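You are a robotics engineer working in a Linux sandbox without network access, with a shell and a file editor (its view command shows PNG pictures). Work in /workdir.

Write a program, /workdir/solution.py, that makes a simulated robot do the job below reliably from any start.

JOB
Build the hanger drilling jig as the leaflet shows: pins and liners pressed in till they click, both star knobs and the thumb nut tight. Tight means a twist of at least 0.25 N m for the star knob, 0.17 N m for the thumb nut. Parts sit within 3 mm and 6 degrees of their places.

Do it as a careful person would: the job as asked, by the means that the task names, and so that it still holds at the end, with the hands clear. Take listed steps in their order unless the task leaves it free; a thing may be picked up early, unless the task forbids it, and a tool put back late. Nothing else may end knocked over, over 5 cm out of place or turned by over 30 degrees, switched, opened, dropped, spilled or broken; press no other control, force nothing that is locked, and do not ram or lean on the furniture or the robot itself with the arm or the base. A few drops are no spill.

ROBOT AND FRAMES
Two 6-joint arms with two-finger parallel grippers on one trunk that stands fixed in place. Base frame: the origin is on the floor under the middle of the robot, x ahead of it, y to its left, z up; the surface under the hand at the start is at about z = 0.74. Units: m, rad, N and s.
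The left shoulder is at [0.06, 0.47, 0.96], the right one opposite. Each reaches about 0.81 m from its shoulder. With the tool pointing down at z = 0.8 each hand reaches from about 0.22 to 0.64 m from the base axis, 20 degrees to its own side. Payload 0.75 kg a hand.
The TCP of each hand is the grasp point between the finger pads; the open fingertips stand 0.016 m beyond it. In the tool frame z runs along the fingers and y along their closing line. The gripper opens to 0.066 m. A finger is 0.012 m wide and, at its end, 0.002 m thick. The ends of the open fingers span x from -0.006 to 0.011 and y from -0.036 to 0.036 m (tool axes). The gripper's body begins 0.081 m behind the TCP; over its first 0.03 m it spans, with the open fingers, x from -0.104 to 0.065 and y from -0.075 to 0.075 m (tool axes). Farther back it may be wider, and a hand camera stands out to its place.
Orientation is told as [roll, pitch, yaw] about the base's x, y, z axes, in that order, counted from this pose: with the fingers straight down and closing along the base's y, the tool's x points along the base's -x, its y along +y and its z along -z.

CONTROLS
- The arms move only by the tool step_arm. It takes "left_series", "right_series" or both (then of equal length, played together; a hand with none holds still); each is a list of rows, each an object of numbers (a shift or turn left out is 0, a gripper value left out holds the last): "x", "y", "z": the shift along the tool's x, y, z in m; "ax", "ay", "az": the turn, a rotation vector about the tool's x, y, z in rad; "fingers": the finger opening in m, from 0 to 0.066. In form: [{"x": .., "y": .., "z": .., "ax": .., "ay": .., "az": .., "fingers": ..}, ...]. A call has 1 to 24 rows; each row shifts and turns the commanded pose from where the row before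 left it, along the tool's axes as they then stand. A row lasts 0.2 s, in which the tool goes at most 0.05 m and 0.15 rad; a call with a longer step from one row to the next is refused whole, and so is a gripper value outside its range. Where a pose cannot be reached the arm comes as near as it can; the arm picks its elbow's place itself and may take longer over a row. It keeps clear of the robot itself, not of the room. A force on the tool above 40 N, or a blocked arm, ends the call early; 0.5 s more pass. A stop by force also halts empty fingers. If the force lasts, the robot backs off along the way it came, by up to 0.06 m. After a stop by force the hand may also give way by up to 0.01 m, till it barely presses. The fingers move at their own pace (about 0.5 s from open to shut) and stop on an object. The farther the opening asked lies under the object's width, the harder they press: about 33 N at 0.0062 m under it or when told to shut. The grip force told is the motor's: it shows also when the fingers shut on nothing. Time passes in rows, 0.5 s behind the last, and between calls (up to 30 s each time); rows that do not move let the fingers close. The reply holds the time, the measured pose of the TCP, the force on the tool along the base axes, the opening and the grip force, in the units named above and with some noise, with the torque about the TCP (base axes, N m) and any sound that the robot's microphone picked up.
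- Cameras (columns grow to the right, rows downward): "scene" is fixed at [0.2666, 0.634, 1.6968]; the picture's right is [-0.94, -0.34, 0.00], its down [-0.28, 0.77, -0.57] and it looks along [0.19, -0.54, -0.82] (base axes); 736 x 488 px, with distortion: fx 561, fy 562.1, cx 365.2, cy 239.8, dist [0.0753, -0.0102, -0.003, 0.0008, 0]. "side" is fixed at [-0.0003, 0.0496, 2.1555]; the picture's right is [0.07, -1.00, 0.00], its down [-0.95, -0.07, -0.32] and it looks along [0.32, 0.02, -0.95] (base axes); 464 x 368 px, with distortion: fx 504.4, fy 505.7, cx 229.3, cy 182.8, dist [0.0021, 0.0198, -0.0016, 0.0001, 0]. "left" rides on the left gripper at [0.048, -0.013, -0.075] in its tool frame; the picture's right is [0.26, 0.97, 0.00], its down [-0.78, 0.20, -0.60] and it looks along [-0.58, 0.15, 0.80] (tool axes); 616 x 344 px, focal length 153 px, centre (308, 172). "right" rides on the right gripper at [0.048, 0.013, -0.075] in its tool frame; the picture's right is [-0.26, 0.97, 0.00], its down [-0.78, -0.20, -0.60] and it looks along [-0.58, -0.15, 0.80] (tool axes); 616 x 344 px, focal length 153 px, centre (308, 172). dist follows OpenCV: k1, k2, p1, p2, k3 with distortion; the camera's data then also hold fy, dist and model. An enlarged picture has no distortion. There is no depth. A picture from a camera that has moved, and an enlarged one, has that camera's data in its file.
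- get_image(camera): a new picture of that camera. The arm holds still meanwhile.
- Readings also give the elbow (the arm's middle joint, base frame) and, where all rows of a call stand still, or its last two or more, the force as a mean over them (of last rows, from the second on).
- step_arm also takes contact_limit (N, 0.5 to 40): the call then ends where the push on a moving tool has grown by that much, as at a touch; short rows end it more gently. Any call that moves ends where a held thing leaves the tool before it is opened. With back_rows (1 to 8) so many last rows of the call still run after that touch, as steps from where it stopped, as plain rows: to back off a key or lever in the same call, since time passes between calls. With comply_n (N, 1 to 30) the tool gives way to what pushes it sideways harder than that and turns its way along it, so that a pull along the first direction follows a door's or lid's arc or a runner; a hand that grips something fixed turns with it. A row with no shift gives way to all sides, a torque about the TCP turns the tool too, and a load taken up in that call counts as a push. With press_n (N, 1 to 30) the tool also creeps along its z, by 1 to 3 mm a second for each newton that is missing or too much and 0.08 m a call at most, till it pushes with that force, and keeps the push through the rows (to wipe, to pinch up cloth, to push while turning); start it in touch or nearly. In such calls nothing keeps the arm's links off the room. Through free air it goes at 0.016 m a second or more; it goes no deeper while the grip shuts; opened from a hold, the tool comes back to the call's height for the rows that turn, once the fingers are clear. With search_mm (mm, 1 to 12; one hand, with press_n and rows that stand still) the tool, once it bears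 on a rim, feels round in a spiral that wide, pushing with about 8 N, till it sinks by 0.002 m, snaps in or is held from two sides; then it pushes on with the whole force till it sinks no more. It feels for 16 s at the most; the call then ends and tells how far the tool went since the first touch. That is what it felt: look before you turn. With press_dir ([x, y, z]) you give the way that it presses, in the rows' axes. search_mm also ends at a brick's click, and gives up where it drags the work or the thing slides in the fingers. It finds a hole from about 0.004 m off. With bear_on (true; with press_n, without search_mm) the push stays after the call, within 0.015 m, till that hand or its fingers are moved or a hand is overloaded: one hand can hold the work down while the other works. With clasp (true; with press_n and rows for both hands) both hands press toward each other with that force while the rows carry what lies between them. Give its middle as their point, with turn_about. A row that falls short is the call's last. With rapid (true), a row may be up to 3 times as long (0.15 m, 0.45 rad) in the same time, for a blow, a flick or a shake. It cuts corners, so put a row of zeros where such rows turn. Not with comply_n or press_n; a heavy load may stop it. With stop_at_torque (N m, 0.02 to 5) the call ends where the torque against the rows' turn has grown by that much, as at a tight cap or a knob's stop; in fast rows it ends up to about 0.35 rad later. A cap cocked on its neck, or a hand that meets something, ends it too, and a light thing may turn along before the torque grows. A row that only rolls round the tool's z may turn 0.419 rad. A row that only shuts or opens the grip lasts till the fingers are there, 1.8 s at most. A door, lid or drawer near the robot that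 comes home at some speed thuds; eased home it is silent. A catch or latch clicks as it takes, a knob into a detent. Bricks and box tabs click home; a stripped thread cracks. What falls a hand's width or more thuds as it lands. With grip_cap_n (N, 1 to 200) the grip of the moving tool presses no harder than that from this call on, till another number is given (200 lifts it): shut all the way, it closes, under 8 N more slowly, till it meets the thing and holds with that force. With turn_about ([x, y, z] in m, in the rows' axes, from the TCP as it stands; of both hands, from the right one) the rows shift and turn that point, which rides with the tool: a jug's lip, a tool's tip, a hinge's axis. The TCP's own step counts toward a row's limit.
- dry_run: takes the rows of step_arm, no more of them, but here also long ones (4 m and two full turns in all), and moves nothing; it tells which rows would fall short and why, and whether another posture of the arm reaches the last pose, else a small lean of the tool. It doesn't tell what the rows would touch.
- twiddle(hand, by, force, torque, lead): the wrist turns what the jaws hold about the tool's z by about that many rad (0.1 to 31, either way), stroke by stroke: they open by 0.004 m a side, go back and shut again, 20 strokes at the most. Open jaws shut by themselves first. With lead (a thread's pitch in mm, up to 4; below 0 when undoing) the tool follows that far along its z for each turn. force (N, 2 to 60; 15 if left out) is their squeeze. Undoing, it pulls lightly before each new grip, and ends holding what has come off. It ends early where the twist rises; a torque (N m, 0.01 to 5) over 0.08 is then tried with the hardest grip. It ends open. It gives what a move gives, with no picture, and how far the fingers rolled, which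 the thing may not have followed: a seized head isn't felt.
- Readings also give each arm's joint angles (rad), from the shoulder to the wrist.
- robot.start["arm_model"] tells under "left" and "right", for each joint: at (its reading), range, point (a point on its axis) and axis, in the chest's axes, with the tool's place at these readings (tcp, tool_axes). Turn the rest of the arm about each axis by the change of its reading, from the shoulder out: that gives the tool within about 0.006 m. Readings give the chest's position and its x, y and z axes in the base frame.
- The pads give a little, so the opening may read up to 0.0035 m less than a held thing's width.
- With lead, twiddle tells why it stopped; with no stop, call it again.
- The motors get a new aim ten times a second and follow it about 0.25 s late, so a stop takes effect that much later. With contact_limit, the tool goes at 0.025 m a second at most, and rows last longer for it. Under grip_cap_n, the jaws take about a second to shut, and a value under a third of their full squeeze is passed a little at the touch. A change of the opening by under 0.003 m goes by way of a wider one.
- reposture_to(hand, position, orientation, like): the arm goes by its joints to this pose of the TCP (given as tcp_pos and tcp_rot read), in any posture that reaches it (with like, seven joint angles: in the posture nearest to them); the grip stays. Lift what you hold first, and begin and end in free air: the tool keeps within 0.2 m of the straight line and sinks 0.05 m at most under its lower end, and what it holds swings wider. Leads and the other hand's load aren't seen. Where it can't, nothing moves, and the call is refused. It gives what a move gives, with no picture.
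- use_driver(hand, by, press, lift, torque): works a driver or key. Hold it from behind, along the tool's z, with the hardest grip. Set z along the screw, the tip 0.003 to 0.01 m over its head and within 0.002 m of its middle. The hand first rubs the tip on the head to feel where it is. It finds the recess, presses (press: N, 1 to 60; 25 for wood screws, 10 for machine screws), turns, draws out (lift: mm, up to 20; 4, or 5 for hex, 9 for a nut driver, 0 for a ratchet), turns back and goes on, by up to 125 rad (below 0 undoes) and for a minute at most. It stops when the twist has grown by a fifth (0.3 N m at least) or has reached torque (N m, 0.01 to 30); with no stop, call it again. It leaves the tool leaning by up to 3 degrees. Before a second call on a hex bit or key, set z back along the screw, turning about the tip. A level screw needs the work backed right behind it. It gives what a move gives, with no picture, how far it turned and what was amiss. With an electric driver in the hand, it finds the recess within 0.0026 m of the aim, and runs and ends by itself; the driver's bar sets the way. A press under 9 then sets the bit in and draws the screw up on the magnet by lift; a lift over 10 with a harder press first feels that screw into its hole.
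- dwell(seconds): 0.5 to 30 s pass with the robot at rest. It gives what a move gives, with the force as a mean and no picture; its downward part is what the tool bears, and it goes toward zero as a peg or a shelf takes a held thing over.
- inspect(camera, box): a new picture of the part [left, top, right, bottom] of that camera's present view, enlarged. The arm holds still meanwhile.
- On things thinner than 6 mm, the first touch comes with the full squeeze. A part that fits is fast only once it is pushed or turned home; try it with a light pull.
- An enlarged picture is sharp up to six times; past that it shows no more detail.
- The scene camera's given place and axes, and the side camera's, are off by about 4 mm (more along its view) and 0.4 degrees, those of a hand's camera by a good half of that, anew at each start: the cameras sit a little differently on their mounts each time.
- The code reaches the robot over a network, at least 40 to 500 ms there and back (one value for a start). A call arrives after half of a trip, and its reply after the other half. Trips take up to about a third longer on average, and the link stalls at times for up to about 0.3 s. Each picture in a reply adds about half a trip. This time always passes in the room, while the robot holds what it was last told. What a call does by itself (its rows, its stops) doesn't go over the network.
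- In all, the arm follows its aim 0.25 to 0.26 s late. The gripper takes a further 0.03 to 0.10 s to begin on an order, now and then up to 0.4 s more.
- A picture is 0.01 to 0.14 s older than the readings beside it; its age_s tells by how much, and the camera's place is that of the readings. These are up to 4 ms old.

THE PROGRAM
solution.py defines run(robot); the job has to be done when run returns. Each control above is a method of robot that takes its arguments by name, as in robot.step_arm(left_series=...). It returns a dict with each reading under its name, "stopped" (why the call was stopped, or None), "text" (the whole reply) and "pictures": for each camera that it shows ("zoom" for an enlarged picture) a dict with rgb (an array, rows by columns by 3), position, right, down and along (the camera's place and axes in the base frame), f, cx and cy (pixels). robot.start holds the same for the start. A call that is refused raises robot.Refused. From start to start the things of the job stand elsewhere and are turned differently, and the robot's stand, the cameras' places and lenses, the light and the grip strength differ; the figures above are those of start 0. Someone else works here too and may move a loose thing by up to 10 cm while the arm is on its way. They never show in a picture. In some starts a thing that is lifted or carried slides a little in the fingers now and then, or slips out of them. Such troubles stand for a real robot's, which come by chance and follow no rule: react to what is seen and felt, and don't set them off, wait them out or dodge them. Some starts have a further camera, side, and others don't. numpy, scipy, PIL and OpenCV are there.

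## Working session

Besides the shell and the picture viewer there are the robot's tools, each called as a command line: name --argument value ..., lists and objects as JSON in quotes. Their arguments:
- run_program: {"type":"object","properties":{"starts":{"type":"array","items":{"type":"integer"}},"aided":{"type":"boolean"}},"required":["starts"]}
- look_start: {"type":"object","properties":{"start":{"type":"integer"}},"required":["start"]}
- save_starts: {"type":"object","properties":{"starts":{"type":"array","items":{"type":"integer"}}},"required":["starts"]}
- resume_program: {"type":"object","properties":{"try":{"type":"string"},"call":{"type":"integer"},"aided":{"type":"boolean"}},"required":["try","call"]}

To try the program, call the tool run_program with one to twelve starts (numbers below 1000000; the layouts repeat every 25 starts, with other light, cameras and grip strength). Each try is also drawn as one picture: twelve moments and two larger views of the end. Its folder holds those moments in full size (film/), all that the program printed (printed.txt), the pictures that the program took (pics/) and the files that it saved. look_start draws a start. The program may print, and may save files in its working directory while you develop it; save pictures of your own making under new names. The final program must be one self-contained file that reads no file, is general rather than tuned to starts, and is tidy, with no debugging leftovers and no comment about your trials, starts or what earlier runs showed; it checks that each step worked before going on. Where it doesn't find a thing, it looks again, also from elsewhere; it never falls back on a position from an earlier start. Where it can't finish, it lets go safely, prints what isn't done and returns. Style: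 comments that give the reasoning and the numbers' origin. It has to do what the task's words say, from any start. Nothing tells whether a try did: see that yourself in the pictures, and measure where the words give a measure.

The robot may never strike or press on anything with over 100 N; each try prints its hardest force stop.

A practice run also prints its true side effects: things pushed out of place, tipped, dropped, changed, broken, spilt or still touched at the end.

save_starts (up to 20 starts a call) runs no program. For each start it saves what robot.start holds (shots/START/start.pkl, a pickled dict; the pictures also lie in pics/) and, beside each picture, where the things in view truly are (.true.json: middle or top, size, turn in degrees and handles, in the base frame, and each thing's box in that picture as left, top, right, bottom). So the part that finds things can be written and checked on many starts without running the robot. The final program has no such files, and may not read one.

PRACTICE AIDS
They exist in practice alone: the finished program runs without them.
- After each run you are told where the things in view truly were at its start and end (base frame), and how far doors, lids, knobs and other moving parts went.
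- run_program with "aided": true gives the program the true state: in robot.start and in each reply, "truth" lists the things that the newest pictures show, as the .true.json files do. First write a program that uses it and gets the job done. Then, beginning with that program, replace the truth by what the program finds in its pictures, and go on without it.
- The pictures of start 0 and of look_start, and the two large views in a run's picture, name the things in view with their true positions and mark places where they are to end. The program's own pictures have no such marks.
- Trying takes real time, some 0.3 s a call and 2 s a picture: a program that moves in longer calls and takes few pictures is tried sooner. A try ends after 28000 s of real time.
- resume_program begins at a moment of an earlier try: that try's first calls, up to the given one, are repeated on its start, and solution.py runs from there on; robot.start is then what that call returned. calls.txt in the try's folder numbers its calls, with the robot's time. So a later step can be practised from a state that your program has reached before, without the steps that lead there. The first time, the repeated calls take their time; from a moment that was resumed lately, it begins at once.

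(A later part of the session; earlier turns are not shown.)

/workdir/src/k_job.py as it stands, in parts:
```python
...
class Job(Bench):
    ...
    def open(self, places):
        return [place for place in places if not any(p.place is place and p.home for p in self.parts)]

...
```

run_program --starts '[520,524,503,501,507,511]' --aided false

```text
start 520: the program ran to its end; ended at 1299 s after 742 calls; force stops 0; side effects: none; picture: runs/045_start520/film.png
truly, at the start (base frame, m): backing strip middle [0.353, 0.092, 0.746], turned -58.0 degrees; guide plate middle [0.495, 0.328, 0.758], turned -14.0 degrees; riser block middle [0.314, 0.228, 0.764], turned -177.0 degrees; thick washer middle [0.408, 0.18, 0.744], turned 29.0 degrees; drill bushing middle [0.58, -0.331, 0.758], turned 147.0 degrees; riser block middle [0.312, 0.384, 0.764], turned -84.0 degrees; thick washer middle [0.265, 0.219, 0.744], turned -78.0 degrees; drill bushing middle [0.519, -0.069, 0.756], turned 12.0 degrees; keeper bar middle [0.301, -0.013, 0.751], turned -85.0 degrees; stop pin middle [0.402, 0.057, 0.748], turned 38.0 degrees; star knob middle [0.401, -0.246, 0.754], turned 144.0 degrees; brass liner middle [0.426, -0.188, 0.75], turned 171.0 degrees; stop pin middle [0.631, -0.074, 0.76], turned 157.0 degrees; star knob middle [0.368, -0.085, 0.754], turned -69.0 degrees; brass liner middle [0.671, -0.22, 0.75], turned -22.0 degrees; thumb nut middle [0.303, -0.174, 0.749], turned 50.0 degrees
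truly, at the end (base frame, m): backing strip middle [0.52, 0.07, 0.752], turned -90.0 degrees; guide plate middle [0.52, 0.069, 0.822], turned -90.0 degrees; riser block middle [0.519, -0.015, 0.779], turned 90.0 degrees; thick washer middle [0.52, -0.016, 0.82], turned -12.0 degrees; drill bushing middle [0.476, 0.07, 0.824], turned -118.0 degrees; riser block middle [0.52, 0.155, 0.779], turned -90.0 degrees; thick washer middle [0.52, 0.154, 0.82], turned -78.0 degrees; drill bushing middle [0.566, 0.069, 0.824], turned 179.0 degrees; keeper bar middle [0.52, 0.07, 0.824], turned -89.0 degrees; stop pin middle [0.589, 0.115, 0.766], turned 63.0 degrees; star knob middle [0.519, -0.016, 0.838], turned -52.0 degrees; brass liner middle [0.565, 0.069, 0.814], turned 144.0 degrees; stop pin middle [0.59, 0.025, 0.766], turned -109.0 degrees; star knob middle [0.521, 0.155, 0.838], turned 97.0 degrees; brass liner middle [0.475, 0.069, 0.814], turned 5.0 degrees; thumb nut middle [0.52, 0.069, 0.843], turned 35.0 degrees
The jig is built.

start 524: the program ran to its end; ended at 1334 s after 764 calls; force stops 0; side effects: none; picture: runs/045_start524/film.png
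truly, at the start (base frame, m): backing strip middle [0.377, 0.042, 0.746], turned -36.0 degrees; guide plate middle [0.457, 0.214, 0.758], turned -9.0 degrees; riser block middle [0.298, 0.269, 0.764], turned -116.0 degrees; thick washer middle [0.281, -0.187, 0.744], turned 3.0 degrees; drill bushing middle [0.337, -0.144, 0.758], turned 119.0 degrees; riser block middle [0.3, 0.155, 0.764], turned -177.0 degrees; thick washer middle [0.287, -0.028, 0.744], turned 145.0 degrees; drill bushing middle [0.705, -0.318, 0.758], turned -121.0 degrees; keeper bar middle [0.614, 0.116, 0.751], turned -17.0 degrees; stop pin middle [0.402, -0.048, 0.76], turned 167.0 degrees; star knob middle [0.302, -0.335, 0.754], turned -49.0 degrees; brass liner middle [0.274, -0.248, 0.75], turned 139.0 degrees; stop pin middle [0.428, -0.157, 0.76], turned -149.0 degrees; star knob middle [0.592, -0.371, 0.754], turned -7.0 degrees; brass liner middle [0.457, -0.402, 0.75], turned -115.0 degrees; thumb nut middle [0.38, -0.248, 0.749], turned 84.0 degrees
truly, at the end (base frame, m): backing strip middle [0.52, -0.03, 0.752], turned -90.0 degrees; guide plate middle [0.521, -0.031, 0.822], turned -90.0 degrees; riser block middle [0.52, 0.055, 0.779], turned 90.0 degrees; thick washer middle [0.52, -0.115, 0.82], turned -52.0 degrees; drill bushing middle [0.566, -0.03, 0.824], turned 149.0 degrees; riser block middle [0.52, -0.115, 0.779], turned 90.0 degrees; thick washer middle [0.52, 0.055, 0.82], turned -130.0 degrees; drill bushing middle [0.476, -0.03, 0.824], turned -121.0 degrees; keeper bar middle [0.52, -0.031, 0.824], turned -90.0 degrees; stop pin middle [0.59, 0.015, 0.766], turned -152.0 degrees; star knob middle [0.519, 0.055, 0.838], turned -64.0 degrees; brass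 liner middle [0.566, -0.031, 0.814], turned 75.0 degrees; stop pin middle [0.59, -0.074, 0.767], turned 159.0 degrees; star knob middle [0.52, -0.114, 0.838], turned 165.0 degrees; brass liner middle [0.476, -0.031, 0.814], turned 2.0 degrees; thumb nut middle [0.521, -0.031, 0.843], turned 106.0 degrees
Trying again: the riser is not where it was.
The jig is built.

start 503: the program ran to its end; ended at 1740 s after 956 calls; force stops 0; side effects: none; picture: runs/045_start503/film.png
truly, at the start (base frame, m): backing strip middle [0.423, 0.078, 0.746], turned -177.0 degrees; guide plate middle [0.539, 0.26, 0.758], turned -3.0 degrees; riser block middle [0.623, 0.151, 0.764], turned 90.0 degrees; thick washer middle [0.381, -0.278, 0.744], turned 145.0 degrees; drill bushing middle [0.393, -0.216, 0.758], turned -169.0 degrees; riser block middle [0.379, 0.234, 0.764], turned -94.0 degrees; thick washer middle [0.542, -0.382, 0.744], turned -96.0 degrees; drill bushing middle [0.586, 0.016, 0.764], turned -100.0 degrees; keeper bar middle [0.333, -0.009, 0.751], turned 29.0 degrees; stop pin middle [0.441, 0.077, 0.772], turned -39.0 degrees; star knob middle [0.553, -0.322, 0.754], turned 123.0 degrees; brass liner middle [0.315, -0.079, 0.75], turned -54.0 degrees; stop pin middle [0.459, -0.194, 0.76], turned -143.0 degrees; star knob middle [0.4, -0.121, 0.754], turned 9.0 degrees; brass liner middle [0.673, -0.312, 0.75], turned 160.0 degrees; thumb nut middle [0.426, -0.039, 0.749], turned 7.0 degrees
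truly, at the end (base frame, m): backing strip middle [0.57, 0.02, 0.752], turned 90.0 degrees; guide plate middle [0.57, 0.019, 0.822], turned -90.0 degrees; riser block middle [0.57, -0.065, 0.779], turned 90.0 degrees; thick washer middle [0.57, 0.105, 0.82], turned 173.0 degrees; drill bushing middle [0.525, 0.019, 0.824], turned -123.0 degrees; riser block middle [0.569, 0.106, 0.779], turned -90.0 degrees; thick washer middle [0.57, -0.065, 0.82], turned 0.0 degrees; drill bushing middle [0.615, 0.02, 0.824], turned -113.0 degrees; keeper bar middle [0.57, 0.019, 0.824], turned 91.0 degrees; stop pin middle [0.639, 0.066, 0.767], turned 73.0 degrees; star knob middle [0.569, -0.065, 0.838], turned -69.0 degrees; brass liner middle [0.615, 0.019, 0.814], turned 67.0 degrees; stop pin middle [0.639, -0.024, 0.767], turned -142.0 degrees; star knob middle [0.57, 0.106, 0.838], turned 163.0 degrees; brass liner middle [0.525, 0.019, 0.814], turned -148.0 degrees; thumb nut middle [0.57, 0.019, 0.843], turned -37.0 degrees
Trying again: the star knob is not seen in its place.
The jig is built.

start 501: the program ran to its end; ended at 1556 s after 841 calls; force stops 0; side effects: none; picture: runs/045_start501/film.png
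truly, at the start (base frame, m): backing strip middle [0.332, 0.113, 0.746], turned 26.0 degrees; guide plate middle [0.501, 0.412, 0.758], turned -4.0 degrees; riser block middle [0.314, 0.473, 0.764], turned -64.0 degrees; thick washer middle [0.364, 0.231, 0.744], turned -80.0 degrees; drill bushing middle [0.641, -0.08, 0.758], turned -83.0 degrees; riser block middle [0.313, 0.304, 0.764], turned 49.0 degrees; thick washer middle [0.566, -0.16, 0.744], turned 49.0 degrees; drill bushing middle [0.441, -0.157, 0.758], turned 29.0 degrees; keeper bar middle [0.293, -0.104, 0.751], turned -165.0 degrees; stop pin middle [0.491, -0.19, 0.76], turned -56.0 degrees; star knob middle [0.665, -0.207, 0.754], turned -69.0 degrees; brass liner middle [0.634, 0.064, 0.752], turned 86.0 degrees; stop pin middle [0.505, 0.017, 0.748], turned -1.0 degrees; star knob middle [0.373, -0.055, 0.754], turned -103.0 degrees; brass liner middle [0.28, -0.006, 0.75], turned 162.0 degrees; thumb nut middle [0.418, 0.027, 0.749], turned -29.0 degrees
truly, at the end (base frame, m): backing strip middle [0.52, 0.17, 0.752], turned 90.0 degrees; guide plate middle [0.521, 0.169, 0.822], turned 90.0 degrees; riser block middle [0.52, 0.255, 0.779], turned -90.0 degrees; thick washer middle [0.52, 0.255, 0.82], turned -81.0 degrees; drill bushing middle [0.566, 0.169, 0.824], turned -81.0 degrees; riser block middle [0.519, 0.086, 0.779], turned 90.0 degrees; thick washer middle [0.52, 0.085, 0.82], turned 30.0 degrees; drill bushing middle [0.476, 0.169, 0.824], turned 162.0 degrees; keeper bar middle [0.52, 0.17, 0.824], turned -90.0 degrees; stop pin middle [0.59, 0.125, 0.766], turned -49.0 degrees; star knob middle [0.52, 0.084, 0.838], turned 26.0 degrees; brass liner middle [0.566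, 0.169, 0.814], turned 111.0 degrees; stop pin middle [0.589, 0.214, 0.766], turned -30.0 degrees; star knob middle [0.52, 0.254, 0.838], turned 24.0 degrees; brass liner middle [0.476, 0.169, 0.814], turned 162.0 degrees; thumb nut middle [0.521, 0.169, 0.843], turned -85.0 degrees
Trying again: the riser is not where it was.
Trying again: the liner is not where it was.
The jig is built.

start 507: the program ran to its end; ended at 1340 s after 826 calls; force stops 0; side effects: none; picture: runs/045_start507/film.png
truly, at the start (base frame, m): backing strip middle [0.337, 0.137, 0.746], turned 148.0 degrees; guide plate middle [0.561, 0.267, 0.758], turned -78.0 degrees; riser block middle [0.295, 0.268, 0.764], turned 37.0 degrees; thick washer middle [0.344, 0.037, 0.744], turned -31.0 degrees; drill bushing middle [0.625, -0.027, 0.758], turned 11.0 degrees; riser block middle [0.437, 0.218, 0.764], turned -9.0 degrees; thick washer middle [0.334, -0.123, 0.744], turned 167.0 degrees; drill bushing middle [0.301, -0.179, 0.758], turned 93.0 degrees; keeper bar middle [0.358, -0.044, 0.751], turned -19.0 degrees; stop pin middle [0.387, -0.318, 0.76], turned -62.0 degrees; star knob middle [0.317, -0.269, 0.754], turned -45.0 degrees; brass liner middle [0.331, 0.114, 0.762], turned -157.0 degrees; stop pin middle [0.658, -0.302, 0.76], turned -75.0 degrees; star knob middle [0.405, -0.246, 0.754], turned 8.0 degrees; brass liner middle [0.569, -0.279, 0.752], turned -33.0 degrees; thumb nut middle [0.384, -0.137, 0.749], turned -146.0 degrees
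truly, at the end (base frame, m): backing strip middle [0.52, 0.02, 0.752], turned 90.0 degrees; guide plate middle [0.52, 0.021, 0.822], turned -90.0 degrees; riser block middle [0.519, 0.104, 0.779], turned 90.0 degrees; thick washer middle [0.52, 0.105, 0.82], turned 149.0 degrees; drill bushing middle [0.565, 0.02, 0.824], turned 70.0 degrees; riser block middle [0.52, -0.066, 0.779], turned 90.0 degrees; thick washer middle [0.519, -0.065, 0.82], turned 101.0 degrees; drill bushing middle [0.475, 0.021, 0.824], turned 157.0 degrees; keeper bar middle [0.52, 0.02, 0.824], turned 90.0 degrees; stop pin middle [0.59, -0.025, 0.766], turned 153.0 degrees; star knob middle [0.521, -0.065, 0.838], turned 100.0 degrees; brass liner middle [0.565, 0.02, 0.814], turned 173.0 degrees; stop pin middle [0.589, 0.065, 0.766], turned -171.0 degrees; star knob middle [0.521, 0.105, 0.838], turned 95.0 degrees; brass liner middle [0.475, 0.021, 0.814], turned 125.0 degrees; thumb nut middle [0.52, 0.021, 0.843], turned -149.0 degrees
Trying again: the star knob slipped out.
The jig is built.

start 511: the program ran to its end; ended at 1647 s after 800 calls; force stops 0; side effects: none; picture: runs/045_start511/film.png
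truly, at the start (base frame, m): backing strip middle [0.353, 0.198, 0.746], turned -30.0 degrees; guide plate middle [0.536, 0.286, 0.758], turned 88.0 degrees; riser block middle [0.29, 0.383, 0.764], turned -145.0 degrees; thick washer middle [0.368, -0.157, 0.744], turned -27.0 degrees; drill bushing middle [0.411, 0.085, 0.758], turned 41.0 degrees; riser block middle [0.41, 0.329, 0.764], turned -75.0 degrees; thick washer middle [0.406, -0.236, 0.744], turned 169.0 degrees; drill bushing middle [0.305, -0.146, 0.758], turned -151.0 degrees; keeper bar middle [0.334, 0.008, 0.751], turned 158.0 degrees; stop pin middle [0.58, -0.064, 0.76], turned 162.0 degrees; star knob middle [0.385, -0.102, 0.754], turned 0.0 degrees; brass liner middle [0.651, -0.247, 0.75], turned 108.0 degrees; stop pin middle [0.374, -0.221, 0.748], turned 62.0 degrees; star knob middle [0.327, -0.228, 0.754], turned -37.0 degrees; brass liner middle [0.442, -0.08, 0.75], turned 134.0 degrees; thumb nut middle [0.514, -0.251, 0.749], turned 25.0 degrees
truly, at the end (base frame, m): backing strip middle [0.52, 0.069, 0.752], turned 90.0 degrees; guide plate middle [0.52, 0.069, 0.822], turned 90.0 degrees; riser block middle [0.52, 0.155, 0.779], turned -90.0 degrees; thick washer middle [0.52, 0.155, 0.82], turned -26.0 degrees; drill bushing middle [0.565, 0.069, 0.824], turned -31.0 degrees; riser block middle [0.52, -0.015, 0.779], turned 90.0 degrees; thick washer middle [0.519, -0.015, 0.82], turned -155.0 degrees; drill bushing middle [0.475, 0.069, 0.824], turned -77.0 degrees; keeper bar middle [0.52, 0.07, 0.824], turned -89.0 degrees; stop pin middle [0.589, 0.116, 0.767], turned -156.0 degrees; star knob middle [0.52, 0.156, 0.838], turned 166.0 degrees; brass liner middle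 [0.475, 0.069, 0.814], turned 175.0 degrees; stop pin middle [0.59, 0.026, 0.766], turned -165.0 degrees; star knob middle [0.52, -0.014, 0.838], turned 162.0 degrees; brass liner middle [0.565, 0.07, 0.814], turned 136.0 degrees; thumb nut middle [0.52, 0.069, 0.843], turned 80.0 degrees
The jig is built.
```

View /workdir/runs/045_start503/film.png

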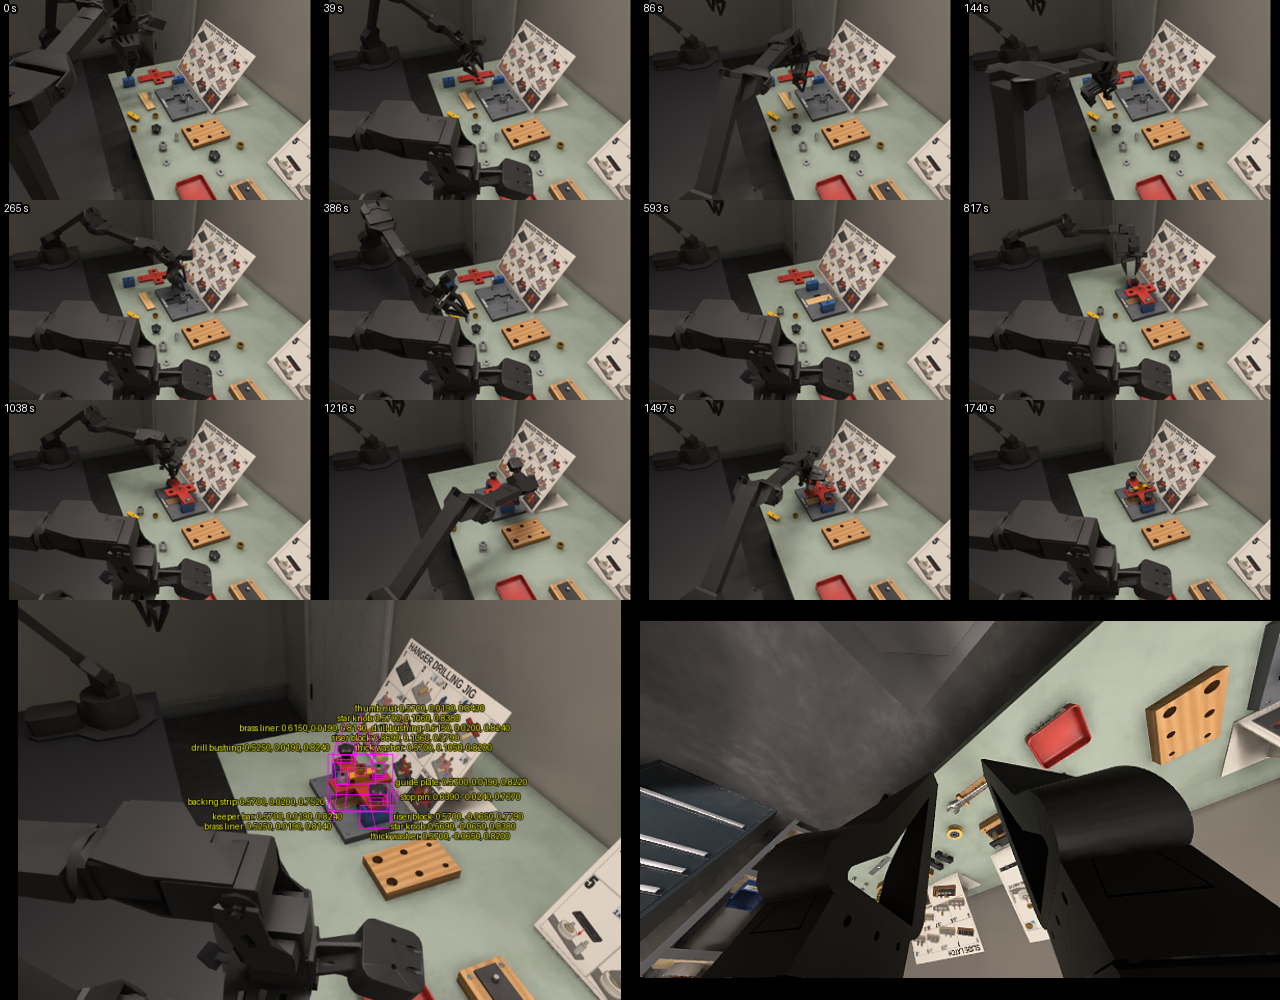

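```bash
cd /workdir; cat runs/045_start503/printed.txt; ls runs/045_start503 runs/045_start503/film; ls runs/045_start503/pics | wc -l; ls runs/045_start503/pics | tail -8; tail -5 runs/045_start503/calls.txt; du -sh runs; df -h /workdir | tail -1
```

```text
Trying again: the star knob is not seen in its place.
The jig is built.
runs/045_start503:
calls.txt
film
film.png
pics
printed.txt
solution.py

runs/045_start503/film:
00_0s.png
01_39s.png
02_86s.png
03_144s.png
04_265s.png
05_386s.png
06_593s.png
07_817s.png
08_1038s.png
09_1216s.png
10_1497s.png
11_1740s.png
282
927_zoom.json
927_zoom.png
937_zoom.json
937_zoom.png
942_zoom.json
942_zoom.png
950_zoom.json
950_zoom.png
946 1734.9 s dwell
947 1735.2 s inspect
948 1736.5 s step_arm
949 1737.5 s step_arm
950 1740.4 s reposture_to
4.7G	runs
/dev/vda        252G  6.2G   75G   8% /
```

```bash
cd /workdir; cat > /tmp/sheet.py <<'E'
import sys,glob,cv2,numpy as np,re
def times(run):
    return {int(l.split()[0]):float(l.split()[1]) for l in open(f'/workdir/runs/{run}/calls.txt')}
def sheet(files,labels,out,w=400,cols=4):
    ims=[]
    for f,l in zip(files,labels):
        im=cv2.imread(f); im=cv2.resize(im,(w,int(w*344/616)),interpolation=cv2.INTER_AREA); cv2.putText(im,l,(4,16),0,0.5,(0,255,255),1); ims.append(im)
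    while len(ims)%cols: ims.append(0*ims[0])
    cv2.imwrite(out,np.vstack([np.hstack(ims[i:i+cols]) for i in range(0,len(ims),cols)]))
def pics(run): return sorted(glob.glob(f'/workdir/runs/{run}/pics/*_zoom.png'),key=lambda f:int(re.findall(r'(\d+)_zoom',f)[0]))
if __name__=='__main__':
    if sys.argv[1]=='last':
        fs=[pics(r)[-1] for r in sys.argv[2:]]; sheet(fs,sys.argv[2:],'/workdir/pics/last.png',520,3)
    else:
        run,a,b=sys.argv[1],float(sys.argv[2]),float(sys.argv[3]); T=times(run)
        sel=[(f,T.get(int(re.findall(r'(\d+)_zoom',f)[0]),1e9)) for f in pics(run)]; sel=[(f,t) for f,t in sel if a<=t<=b]
        print(len(sel)); sheet([f for f,_ in sel],['%s %d s'%(re.findall(r'(\d+)_zoom',f)[0],t) for f,t in sel],'/workdir/pics/span.png',330,5)
E
cp /tmp/sheet.py dev/sheet.py; python3 dev/sheet.py last 045_start520 045_start524 045_start503 045_start501 045_start507 045_start511; python3 dev/sheet.py 045_start503 850 1400
```

```text
24
```

View /workdir/pics/last.png

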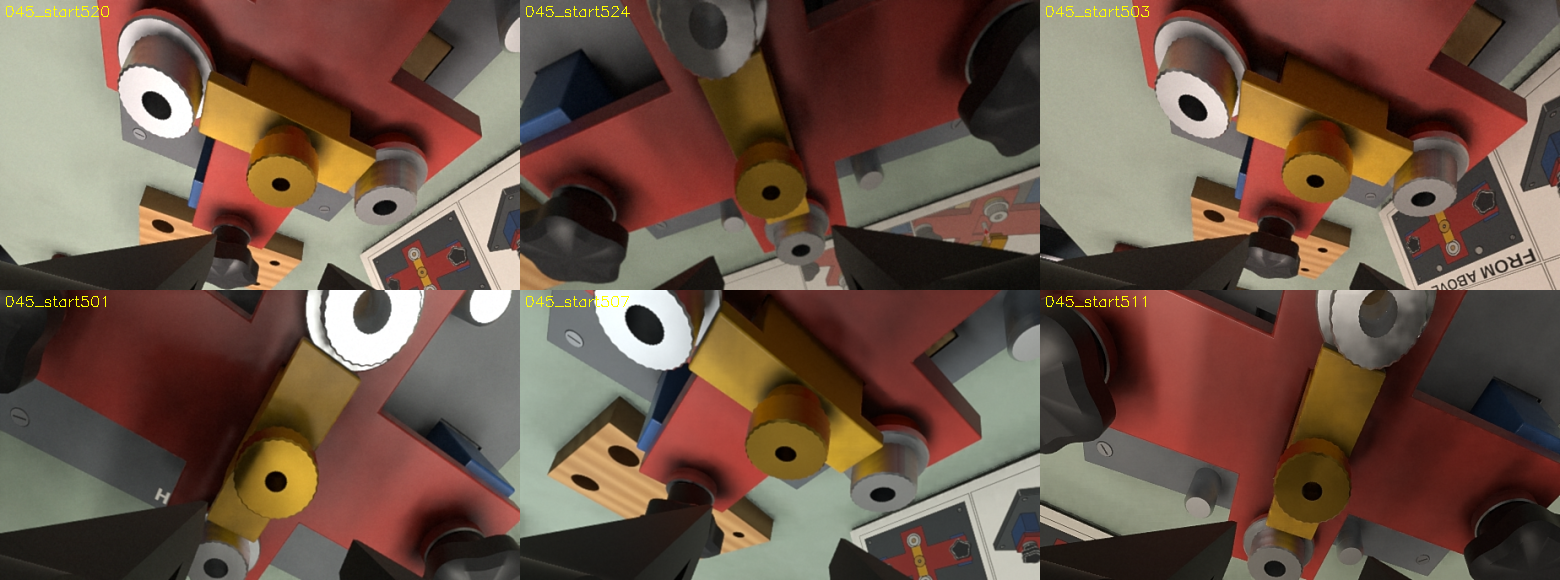

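View /workdir/pics/span.png

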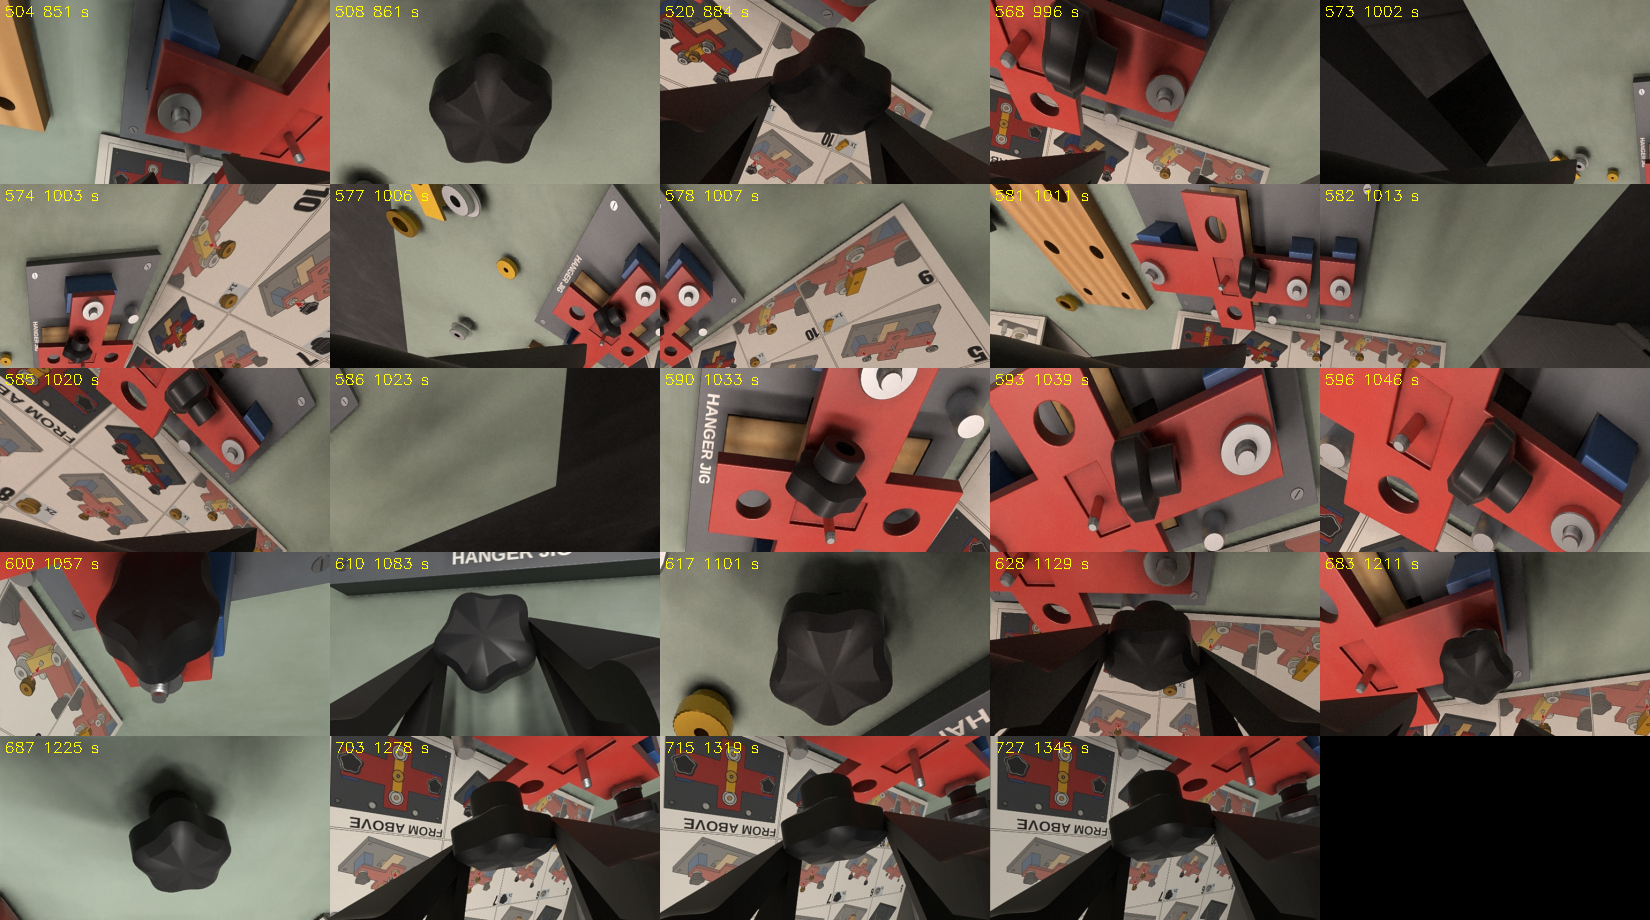

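run_program --starts '[502,505,509,513,517,519]' --aided false

```text
start 502: the program ran to its end; ended at 1229 s after 754 calls; force stops 0; side effects: none; picture: runs/046_start502/film.png
truly, at the start (base frame, m): backing strip middle [0.324, 0.209, 0.746], turned 70.0 degrees; guide plate middle [0.532, 0.259, 0.758], turned -15.0 degrees; riser block middle [0.297, 0.369, 0.764], turned -29.0 degrees; thick washer middle [0.324, -0.042, 0.744], turned 168.0 degrees; drill bushing middle [0.336, 0.109, 0.758], turned 138.0 degrees; riser block middle [0.32, 0.285, 0.764], turned -82.0 degrees; thick washer middle [0.317, -0.207, 0.744], turned -135.0 degrees; drill bushing middle [0.331, -0.272, 0.758], turned 37.0 degrees; keeper bar middle [0.398, -0.076, 0.751], turned -11.0 degrees; stop pin middle [0.382, 0.136, 0.76], turned 83.0 degrees; star knob middle [0.514, -0.273, 0.754], turned -38.0 degrees; brass liner middle [0.4, -0.178, 0.75], turned -135.0 degrees; stop pin middle [0.483, -0.071, 0.76], turned 0.0 degrees; star knob middle [0.317, 0.017, 0.754], turned 98.0 degrees; brass liner middle [0.371, 0.005, 0.75], turned -107.0 degrees; thumb nut middle [0.324, -0.131, 0.749], turned 83.0 degrees
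truly, at the end (base frame, m): backing strip middle [0.519, 0.069, 0.752], turned -90.0 degrees; guide plate middle [0.52, 0.069, 0.822], turned -90.0 degrees; riser block middle [0.52, 0.155, 0.779], turned -90.0 degrees; thick washer middle [0.52, 0.154, 0.82], turned 166.0 degrees; drill bushing middle [0.566, 0.069, 0.824], turned -144.0 degrees; riser block middle [0.52, -0.015, 0.779], turned 89.0 degrees; thick washer middle [0.52, -0.015, 0.82], turned -102.0 degrees; drill bushing middle [0.475, 0.069, 0.824], turned 114.0 degrees; keeper bar middle [0.52, 0.069, 0.824], turned 91.0 degrees; stop pin middle [0.59, 0.115, 0.767], turned 158.0 degrees; star knob middle [0.52, -0.014, 0.838], turned 167.0 degrees; brass liner middle [0.475, 0.069, 0.814], turned -86.0 degrees; stop pin middle [0.59, 0.025, 0.766], turned 16.0 degrees; star knob middle [0.519, 0.154, 0.838], turned -43.0 degrees; brass liner middle [0.565, 0.07, 0.814], turned -37.0 degrees; thumb nut middle [0.52, 0.069, 0.843], turned 71.0 degrees
Trying again: the riser slipped out.
Trying again: the riser sits badly in the fingers.
The jig is built.

start 505: the program ran to its end; ended at 985 s after 568 calls; force stops 0; side effects: none; picture: runs/046_start505/film.png
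truly, at the start (base frame, m): backing strip middle [0.325, 0.023, 0.746], turned 122.0 degrees; guide plate middle [0.515, 0.215, 0.758], turned 2.0 degrees; riser block middle [0.343, 0.264, 0.764], turned -147.0 degrees; thick washer middle [0.657, -0.321, 0.744], turned -49.0 degrees; drill bushing middle [0.381, -0.086, 0.758], turned -161.0 degrees; riser block middle [0.344, 0.182, 0.764], turned 109.0 degrees; thick washer middle [0.656, -0.14, 0.744], turned 76.0 degrees; drill bushing middle [0.464, -0.16, 0.758], turned -77.0 degrees; keeper bar middle [0.331, -0.374, 0.751], turned 72.0 degrees; stop pin middle [0.518, -0.292, 0.772], turned 32.0 degrees; star knob middle [0.301, -0.208, 0.754], turned 180.0 degrees; brass liner middle [0.354, -0.144, 0.75], turned 164.0 degrees; stop pin middle [0.293, -0.313, 0.76], turned -131.0 degrees; star knob middle [0.436, -0.385, 0.754], turned -2.0 degrees; brass liner middle [0.622, -0.05, 0.75], turned 18.0 degrees; thumb nut middle [0.393, -0.305, 0.749], turned 123.0 degrees
truly, at the end (base frame, m): backing strip middle [0.325, 0.023, 0.746], turned 122.0 degrees; guide plate middle [0.531, 0.186, 0.758], turned -49.0 degrees; riser block middle [0.343, 0.264, 0.764], turned -147.0 degrees; thick washer middle [0.657, -0.321, 0.744], turned -49.0 degrees; drill bushing middle [0.381, -0.086, 0.758], turned -161.0 degrees; riser block middle [0.344, 0.182, 0.764], turned 109.0 degrees; thick washer middle [0.656, -0.14, 0.744], turned 76.0 degrees; drill bushing middle [0.464, -0.16, 0.758], turned -77.0 degrees; keeper bar middle [0.331, -0.374, 0.751], turned 72.0 degrees; stop pin middle [0.518, -0.292, 0.772], turned 32.0 degrees; star knob middle [0.301, -0.208, 0.754], turned 180.0 degrees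; brass liner middle [0.354, -0.144, 0.75], turned 164.0 degrees; stop pin middle [0.293, -0.313, 0.76], turned -131.0 degrees; star knob middle [0.436, -0.385, 0.754], turned -2.0 degrees; brass liner middle [0.652, 0.018, 0.75], turned 19.0 degrees; thumb nut middle [0.393, -0.305, 0.749], turned 123.0 degrees
Trying again: the liner is not where it was.
Giving up: too many tries.
Not done: stop pin, stop pin, backing strip, riser, riser, guide plate, washer, washer, star knob, star knob, liner, liner, bushing, bushing, keeper bar, thumb nut.

start 509: the program ran to its end; ended at 1259 s after 764 calls; force stops 0; side effects: none; picture: runs/046_start509/film.png
truly, at the start (base frame, m): backing strip middle [0.339, 0.116, 0.746], turned 0.0 degrees; guide plate middle [0.506, 0.352, 0.758], turned 122.0 degrees; riser block middle [0.284, 0.112, 0.764], turned 177.0 degrees; thick washer middle [0.287, -0.035, 0.744], turned -138.0 degrees; drill bushing middle [0.414, 0.142, 0.758], turned -32.0 degrees; riser block middle [0.317, 0.235, 0.764], turned 99.0 degrees; thick washer middle [0.387, -0.002, 0.744], turned -127.0 degrees; drill bushing middle [0.458, -0.291, 0.758], turned -57.0 degrees; keeper bar middle [0.266, -0.173, 0.751], turned -9.0 degrees; stop pin middle [0.34, 0.083, 0.772], turned 97.0 degrees; star knob middle [0.354, -0.26, 0.754], turned -163.0 degrees; brass liner middle [0.668, -0.191, 0.75], turned -47.0 degrees; stop pin middle [0.647, 0.111, 0.76], turned -4.0 degrees; star knob middle [0.37, -0.153, 0.754], turned 141.0 degrees; brass liner middle [0.516, -0.277, 0.75], turned 154.0 degrees; thumb nut middle [0.359, -0.061, 0.749], turned 42.0 degrees
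truly, at the end (base frame, m): backing strip middle [0.52, 0.069, 0.752], turned 90.0 degrees; guide plate middle [0.521, 0.069, 0.822], turned 90.0 degrees; riser block middle [0.52, -0.015, 0.779], turned 90.0 degrees; thick washer middle [0.52, -0.015, 0.82], turned -98.0 degrees; drill bushing middle [0.566, 0.069, 0.824], turned -104.0 degrees; riser block middle [0.52, 0.155, 0.779], turned 90.0 degrees; thick washer middle [0.52, 0.155, 0.82], turned -127.0 degrees; drill bushing middle [0.475, 0.069, 0.824], turned 22.0 degrees; keeper bar middle [0.521, 0.069, 0.824], turned 91.0 degrees; stop pin middle [0.59, 0.025, 0.766], turned 150.0 degrees; star knob middle [0.52, -0.016, 0.838], turned 23.0 degrees; brass liner middle [0.566, 0.069, 0.814], turned -11.0 degrees; stop pin middle [0.59, 0.115, 0.766], turned -58.0 degrees; star knob middle [0.519, 0.154, 0.838], turned -49.0 degrees; brass liner middle [0.476, 0.069, 0.814], turned -96.0 degrees; thumb nut middle [0.521, 0.069, 0.843], turned 45.0 degrees
The jig is built.

start 513: the program ran to its end; ended at 1534 s after 877 calls; force stops 0; side effects: none; picture: runs/046_start513/film.png
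truly, at the start (base frame, m): backing strip middle [0.358, -0.033, 0.746], turned 12.0 degrees; guide plate middle [0.498, 0.169, 0.758], turned -10.0 degrees; riser block middle [0.336, 0.131, 0.764], turned 40.0 degrees; thick washer middle [0.318, -0.381, 0.744], turned 77.0 degrees; drill bushing middle [0.615, -0.003, 0.758], turned 74.0 degrees; riser block middle [0.3, 0.273, 0.764], turned -93.0 degrees; thick washer middle [0.278, 0.013, 0.744], turned 110.0 degrees; drill bushing middle [0.299, -0.143, 0.758], turned 10.0 degrees; keeper bar middle [0.312, -0.309, 0.751], turned -36.0 degrees; stop pin middle [0.534, -0.183, 0.748], turned -180.0 degrees; star knob middle [0.682, -0.237, 0.754], turned -166.0 degrees; brass liner middle [0.377, -0.158, 0.75], turned -69.0 degrees; stop pin middle [0.486, -0.031, 0.766], turned 134.0 degrees; star knob middle [0.365, -0.236, 0.754], turned -76.0 degrees; brass liner middle [0.474, -0.366, 0.75], turned -37.0 degrees; thumb nut middle [0.373, -0.39, 0.749], turned -179.0 degrees
truly, at the end (base frame, m): backing strip middle [0.52, -0.03, 0.752], turned -90.0 degrees; guide plate middle [0.52, -0.031, 0.822], turned -90.0 degrees; riser block middle [0.52, -0.115, 0.779], turned -91.0 degrees; thick washer middle [0.52, -0.115, 0.82], turned -117.0 degrees; drill bushing middle [0.565, -0.03, 0.824], turned 80.0 degrees; riser block middle [0.519, 0.055, 0.779], turned 90.0 degrees; thick washer middle [0.52, 0.055, 0.82], turned -154.0 degrees; drill bushing middle [0.475, -0.031, 0.824], turned 84.0 degrees; keeper bar middle [0.52, -0.031, 0.824], turned 91.0 degrees; stop pin middle [0.589, -0.074, 0.767], turned -59.0 degrees; star knob middle [0.519, -0.116, 0.838], turned -51.0 degrees; brass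 liner middle [0.565, -0.03, 0.814], turned -32.0 degrees; stop pin middle [0.59, 0.015, 0.766], turned -176.0 degrees; star knob middle [0.521, 0.055, 0.838], turned 92.0 degrees; brass liner middle [0.475, -0.031, 0.814], turned -88.0 degrees; thumb nut middle [0.52, -0.031, 0.843], turned -150.0 degrees
Trying again: the stop pin is not where it was.
Trying again: the star knob slipped out.
Trying again: the star knob is not where it was.
The jig is built.

start 517: the program ran to its end; ended at 1659 s after 944 calls; force stops 0; side effects: none; picture: runs/046_start517/film.png
truly, at the start (base frame, m): backing strip middle [0.406, 0.042, 0.746], turned 2.0 degrees; guide plate middle [0.58, 0.309, 0.758], turned 7.0 degrees; riser block middle [0.387, 0.268, 0.764], turned 97.0 degrees; thick washer middle [0.433, -0.082, 0.744], turned -146.0 degrees; drill bushing middle [0.601, -0.058, 0.758], turned 91.0 degrees; riser block middle [0.312, 0.116, 0.764], turned 179.0 degrees; thick washer middle [0.483, -0.278, 0.744], turned -160.0 degrees; drill bushing middle [0.413, -0.134, 0.758], turned 18.0 degrees; keeper bar middle [0.402, -0.203, 0.751], turned 83.0 degrees; stop pin middle [0.49, -0.075, 0.76], turned -115.0 degrees; star knob middle [0.408, -0.281, 0.754], turned 118.0 degrees; brass liner middle [0.468, 0.119, 0.75], turned 59.0 degrees; stop pin middle [0.452, 0.019, 0.76], turned 112.0 degrees; star knob middle [0.332, -0.069, 0.754], turned -64.0 degrees; brass liner middle [0.357, 0.032, 0.75], turned -14.0 degrees; thumb nut middle [0.566, -0.253, 0.749], turned -142.0 degrees
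truly, at the end (base frame, m): backing strip middle [0.571, 0.069, 0.752], turned 90.0 degrees; guide plate middle [0.57, 0.069, 0.822], turned -90.0 degrees; riser block middle [0.57, 0.156, 0.779], turned 90.0 degrees; thick washer middle [0.57, 0.154, 0.82], turned -150.0 degrees; drill bushing middle [0.616, 0.069, 0.824], turned 90.0 degrees; riser block middle [0.57, -0.015, 0.779], turned 89.0 degrees; thick washer middle [0.57, -0.015, 0.82], turned -90.0 degrees; drill bushing middle [0.525, 0.069, 0.824], turned 14.0 degrees; keeper bar middle [0.571, 0.07, 0.824], turned 90.0 degrees; stop pin middle [0.64, 0.025, 0.766], turned -114.0 degrees; star knob middle [0.569, -0.015, 0.838], turned -65.0 degrees; brass liner middle [0.615, 0.069, 0.814], turned 14.0 degrees; stop pin middle [0.64, 0.115, 0.766], turned 56.0 degrees; star knob middle [0.571, 0.155, 0.838], turned 95.0 degrees; brass liner middle [0.525, 0.069, 0.814], turned 88.0 degrees; thumb nut middle [0.57, 0.069, 0.843], turned -166.0 degrees
Trying again: the riser is not where it was.
The jig is built.

start 519: the program ran to its end; ended at 1522 s after 833 calls; force stops 0; side effects: none; picture: runs/046_start519/film.png
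truly, at the start (base frame, m): backing strip middle [0.342, 0.112, 0.746], turned 6.0 degrees; guide plate middle [0.486, 0.267, 0.758], turned -178.0 degrees; riser block middle [0.337, 0.352, 0.764], turned 25.0 degrees; thick washer middle [0.329, -0.325, 0.744], turned 159.0 degrees; drill bushing middle [0.623, -0.011, 0.758], turned 114.0 degrees; riser block middle [0.297, 0.269, 0.764], turned -101.0 degrees; thick washer middle [0.322, -0.048, 0.744], turned 163.0 degrees; drill bushing middle [0.343, -0.136, 0.758], turned -163.0 degrees; keeper bar middle [0.275, 0.163, 0.751], turned -149.0 degrees; stop pin middle [0.477, -0.329, 0.76], turned 112.0 degrees; star knob middle [0.666, -0.344, 0.754], turned -153.0 degrees; brass liner middle [0.534, -0.292, 0.75], turned -175.0 degrees; stop pin middle [0.415, -0.035, 0.76], turned 133.0 degrees; star knob middle [0.333, -0.244, 0.754], turned -28.0 degrees; brass liner middle [0.352, 0.004, 0.75], turned -26.0 degrees; thumb nut middle [0.405, -0.248, 0.749], turned 101.0 degrees
truly, at the end (base frame, m): backing strip middle [0.52, 0.02, 0.752], turned -90.0 degrees; guide plate middle [0.52, 0.02, 0.822], turned 90.0 degrees; riser block middle [0.52, 0.105, 0.779], turned 90.0 degrees; thick washer middle [0.52, -0.065, 0.82], turned -131.0 degrees; drill bushing middle [0.565, 0.02, 0.824], turned 114.0 degrees; riser block middle [0.52, -0.065, 0.779], turned -90.0 degrees; thick washer middle [0.52, 0.106, 0.82], turned 163.0 degrees; drill bushing middle [0.476, 0.02, 0.824], turned -93.0 degrees; keeper bar middle [0.521, 0.019, 0.824], turned 90.0 degrees; stop pin middle [0.59, -0.025, 0.766], turned -32.0 degrees; star knob middle [0.52, -0.066, 0.838], turned 11.0 degrees; brass liner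 middle [0.475, 0.019, 0.814], turned 145.0 degrees; stop pin middle [0.589, 0.065, 0.767], turned -77.0 degrees; star knob middle [0.52, 0.106, 0.838], turned 173.0 degrees; brass liner middle [0.565, 0.02, 0.814], turned 37.0 degrees; thumb nut middle [0.52, 0.02, 0.843], turned 162.0 degrees
Trying again: the fingers missed the bushing.
Trying again: the stop pin slipped out.
The jig is built.
```

View /workdir/runs/046_start505/film.png

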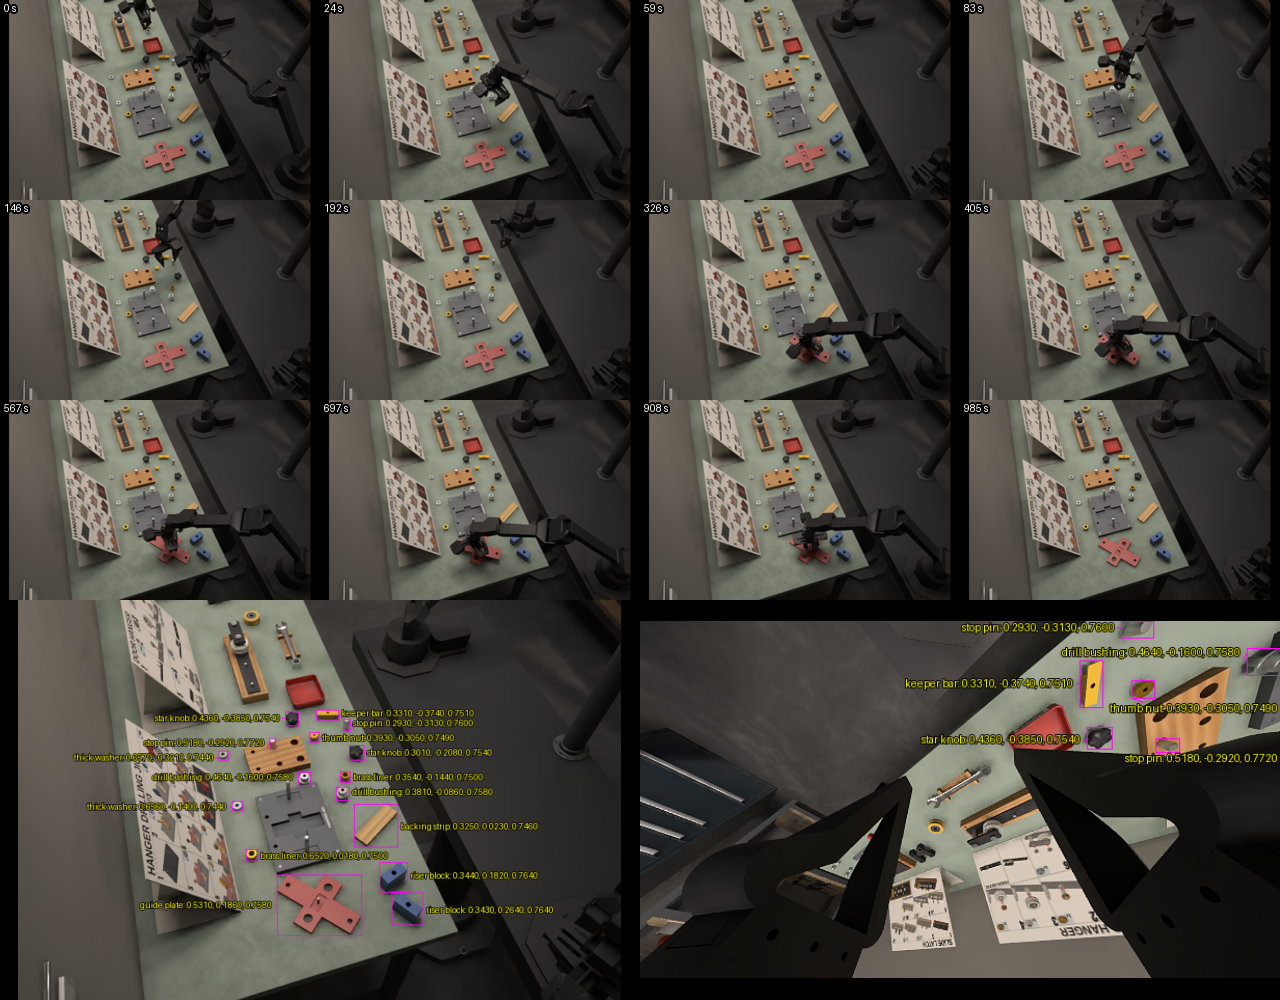

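```bash
cd /workdir; python3 dev/sheet.py 046_start505 170 1000; awk '{printf "%s:%s:%s ", $1,$2,substr($4,1,4)}' runs/046_start505/calls.txt | cut -c1500-5200
```

```text
70
 114:174.0:insp 115:175.9:repo 116:177.1:dwel 117:177.3:insp 118:179.2:repo 119:180.5:dwel 120:180.7:insp 121:191.8:repo 122:193.0:dwel 123:193.2:insp 124:195.4:repo 125:196.7:dwel 126:196.9:insp 127:199.1:repo 128:200.3:dwel 129:200.5:insp 130:233.8:repo 131:235.0:dwel 132:235.2:insp 133:237.2:repo 134:238.4:dwel 135:238.6:insp 136:240.7:repo 137:241.9:dwel 138:242.2:insp 139:262.0:repo 140:263.2:dwel 141:263.5:insp 142:264.6:step 143:265.8:step 144:269.4:repo 145:270.7:dwel 146:270.9:insp 147:271.2:insp 148:272.9:repo 149:274.1:dwel 150:274.3:insp 151:274.6:insp 152:276.4:repo 153:277.6:dwel 154:277.9:insp 155:278.2:insp 156:279.9:repo 157:281.1:dwel 158:281.3:insp 159:281.6:insp 160:286.2:repo 161:287.4:dwel 162:287.6:insp 163:289.5:repo 164:290.7:dwel 165:290.9:insp 166:293.0:repo 167:294.1:dwel 168:294.4:insp 169:308.4:repo 170:310.9:repo 171:312.0:dwel 172:312.2:insp 173:314.5:step 174:316.4:step 175:317.6:step 176:318.9:step 177:321.3:repo 178:322.4:repo 179:323.6:dwel 180:323.9:insp 181:326.2:step 182:328.8:step 183:335.9:repo 184:338.2:repo 185:339.2:repo 186:340.4:dwel 187:340.6:insp 188:342.3:step 189:344.5:step 190:345.6:step 191:346.9:step 192:347.9:repo 193:349.1:repo 194:350.1:repo 195:351.2:dwel 196:351.4:insp 197:353.7:step 198:356.2:step 199:364.0:repo 200:365.2:repo 201:366.2:repo 202:367.4:dwel 203:367.6:insp 204:369.5:step 205:371.3:step 206:372.4:step 207:373.8:step 208:376.5:repo 209:377.9:repo 210:379.1:dwel 211:379.3:insp 212:381.6:step 213:384.0:step 214:391.1:repo 215:392.4:repo 216:393.3:repo 217:394.5:dwel 218:394.7:insp 219:396.3:step 220:398.5:step 221:399.6:step 222:400.9:step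 223:401.9:repo 224:403.2:repo 225:404.2:repo 226:405.4:dwel 227:405.6:insp 228:408.0:step 229:410.6:step 230:418.5:repo 231:420.3:repo 232:421.2:repo 233:422.5:dwel 234:422.8:insp 235:424.6:step 236:426.8:step 237:427.8:repo 238:428.9:step 239:430.2:step 240:431.2:repo 241:432.5:repo 242:433.4:repo 243:434.7:dwel 244:434.9:insp 245:437.1:step 246:439.7:step 247:449.1:repo 248:451.1:repo 249:452.0:repo 250:453.2:dwel 251:453.4:insp 252:455.3:step 253:457.5:step 254:458.6:step 255:460.0:step 256:461.0:repo 257:462.2:repo 258:463.2:repo 259:464.4:dwel 260:464.6:insp 261:466.9:step 262:469.6:step 263:477.2:repo 264:478.2:repo 265:479.1:repo 266:480.3:dwel 267:480.5:insp 268:482.4:step 269:484.3:step 270:485.2:repo 271:486.2:repo 272:487.3:step 273:488.6:step 274:489.7:repo 275:490.9:repo 276:491.9:repo 277:493.1:dwel 278:493.4:insp 279:495.5:step 280:498.1:step 281:507.2:repo 282:509.6:repo 283:510.5:repo 284:511.8:dwel 285:512.0:insp 286:513.6:step 287:514.6:repo 288:517.1:step 289:518.2:step 290:519.6:step 291:520.6:repo 292:521.8:repo 293:522.8:repo 294:524.0:dwel 295:524.2:insp 296:526.6:step 297:529.2:step 298:537.5:repo 299:538.8:repo 300:539.7:repo 301:540.9:dwel 302:541.1:insp 303:542.9:step 304:544.7:step 305:545.8:repo 306:546.9:step 307:548.3:step 308:549.3:repo 309:550.7:repo 310:551.6:repo 311:552.9:dwel 312:553.1:insp 313:555.2:step 314:557.8:step 315:565.4:repo 316:566.8:repo 317:567.8:repo 318:569.0:dwel 319:569.2:insp 320:570.8:step 321:572.8:step 322:573.7:repo 323:574.8:step 324:576.1:step 325:577.2:repo 326:578.4:repo 327:579.4:repo 328:580.6:dwel 329:580.8:insp 330:583.2:step 331:585.8:step 332:594.1:repo 333:595.9:repo 334:596.8:repo 335:598.0:dwel 336:598.3:insp 337:599.9:step 338:601.7:step 339:602.6:repo 340:603.7:repo 341:604.8:step 342:606.2:step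 343:607.2:repo 344:608.4:repo 345:609.4:repo 346:610.5:dwel 347:610.8:insp 348:613.1:step 349:615.7:step 350:623.1:repo 351:624.4:repo 352:625.3:repo 353:626.5:dwel 354:626.7:insp 355:628.4:step 356:630.3:step 357:631.4:step 358:632.8:step 359:633.8:repo 360:635.0:
```

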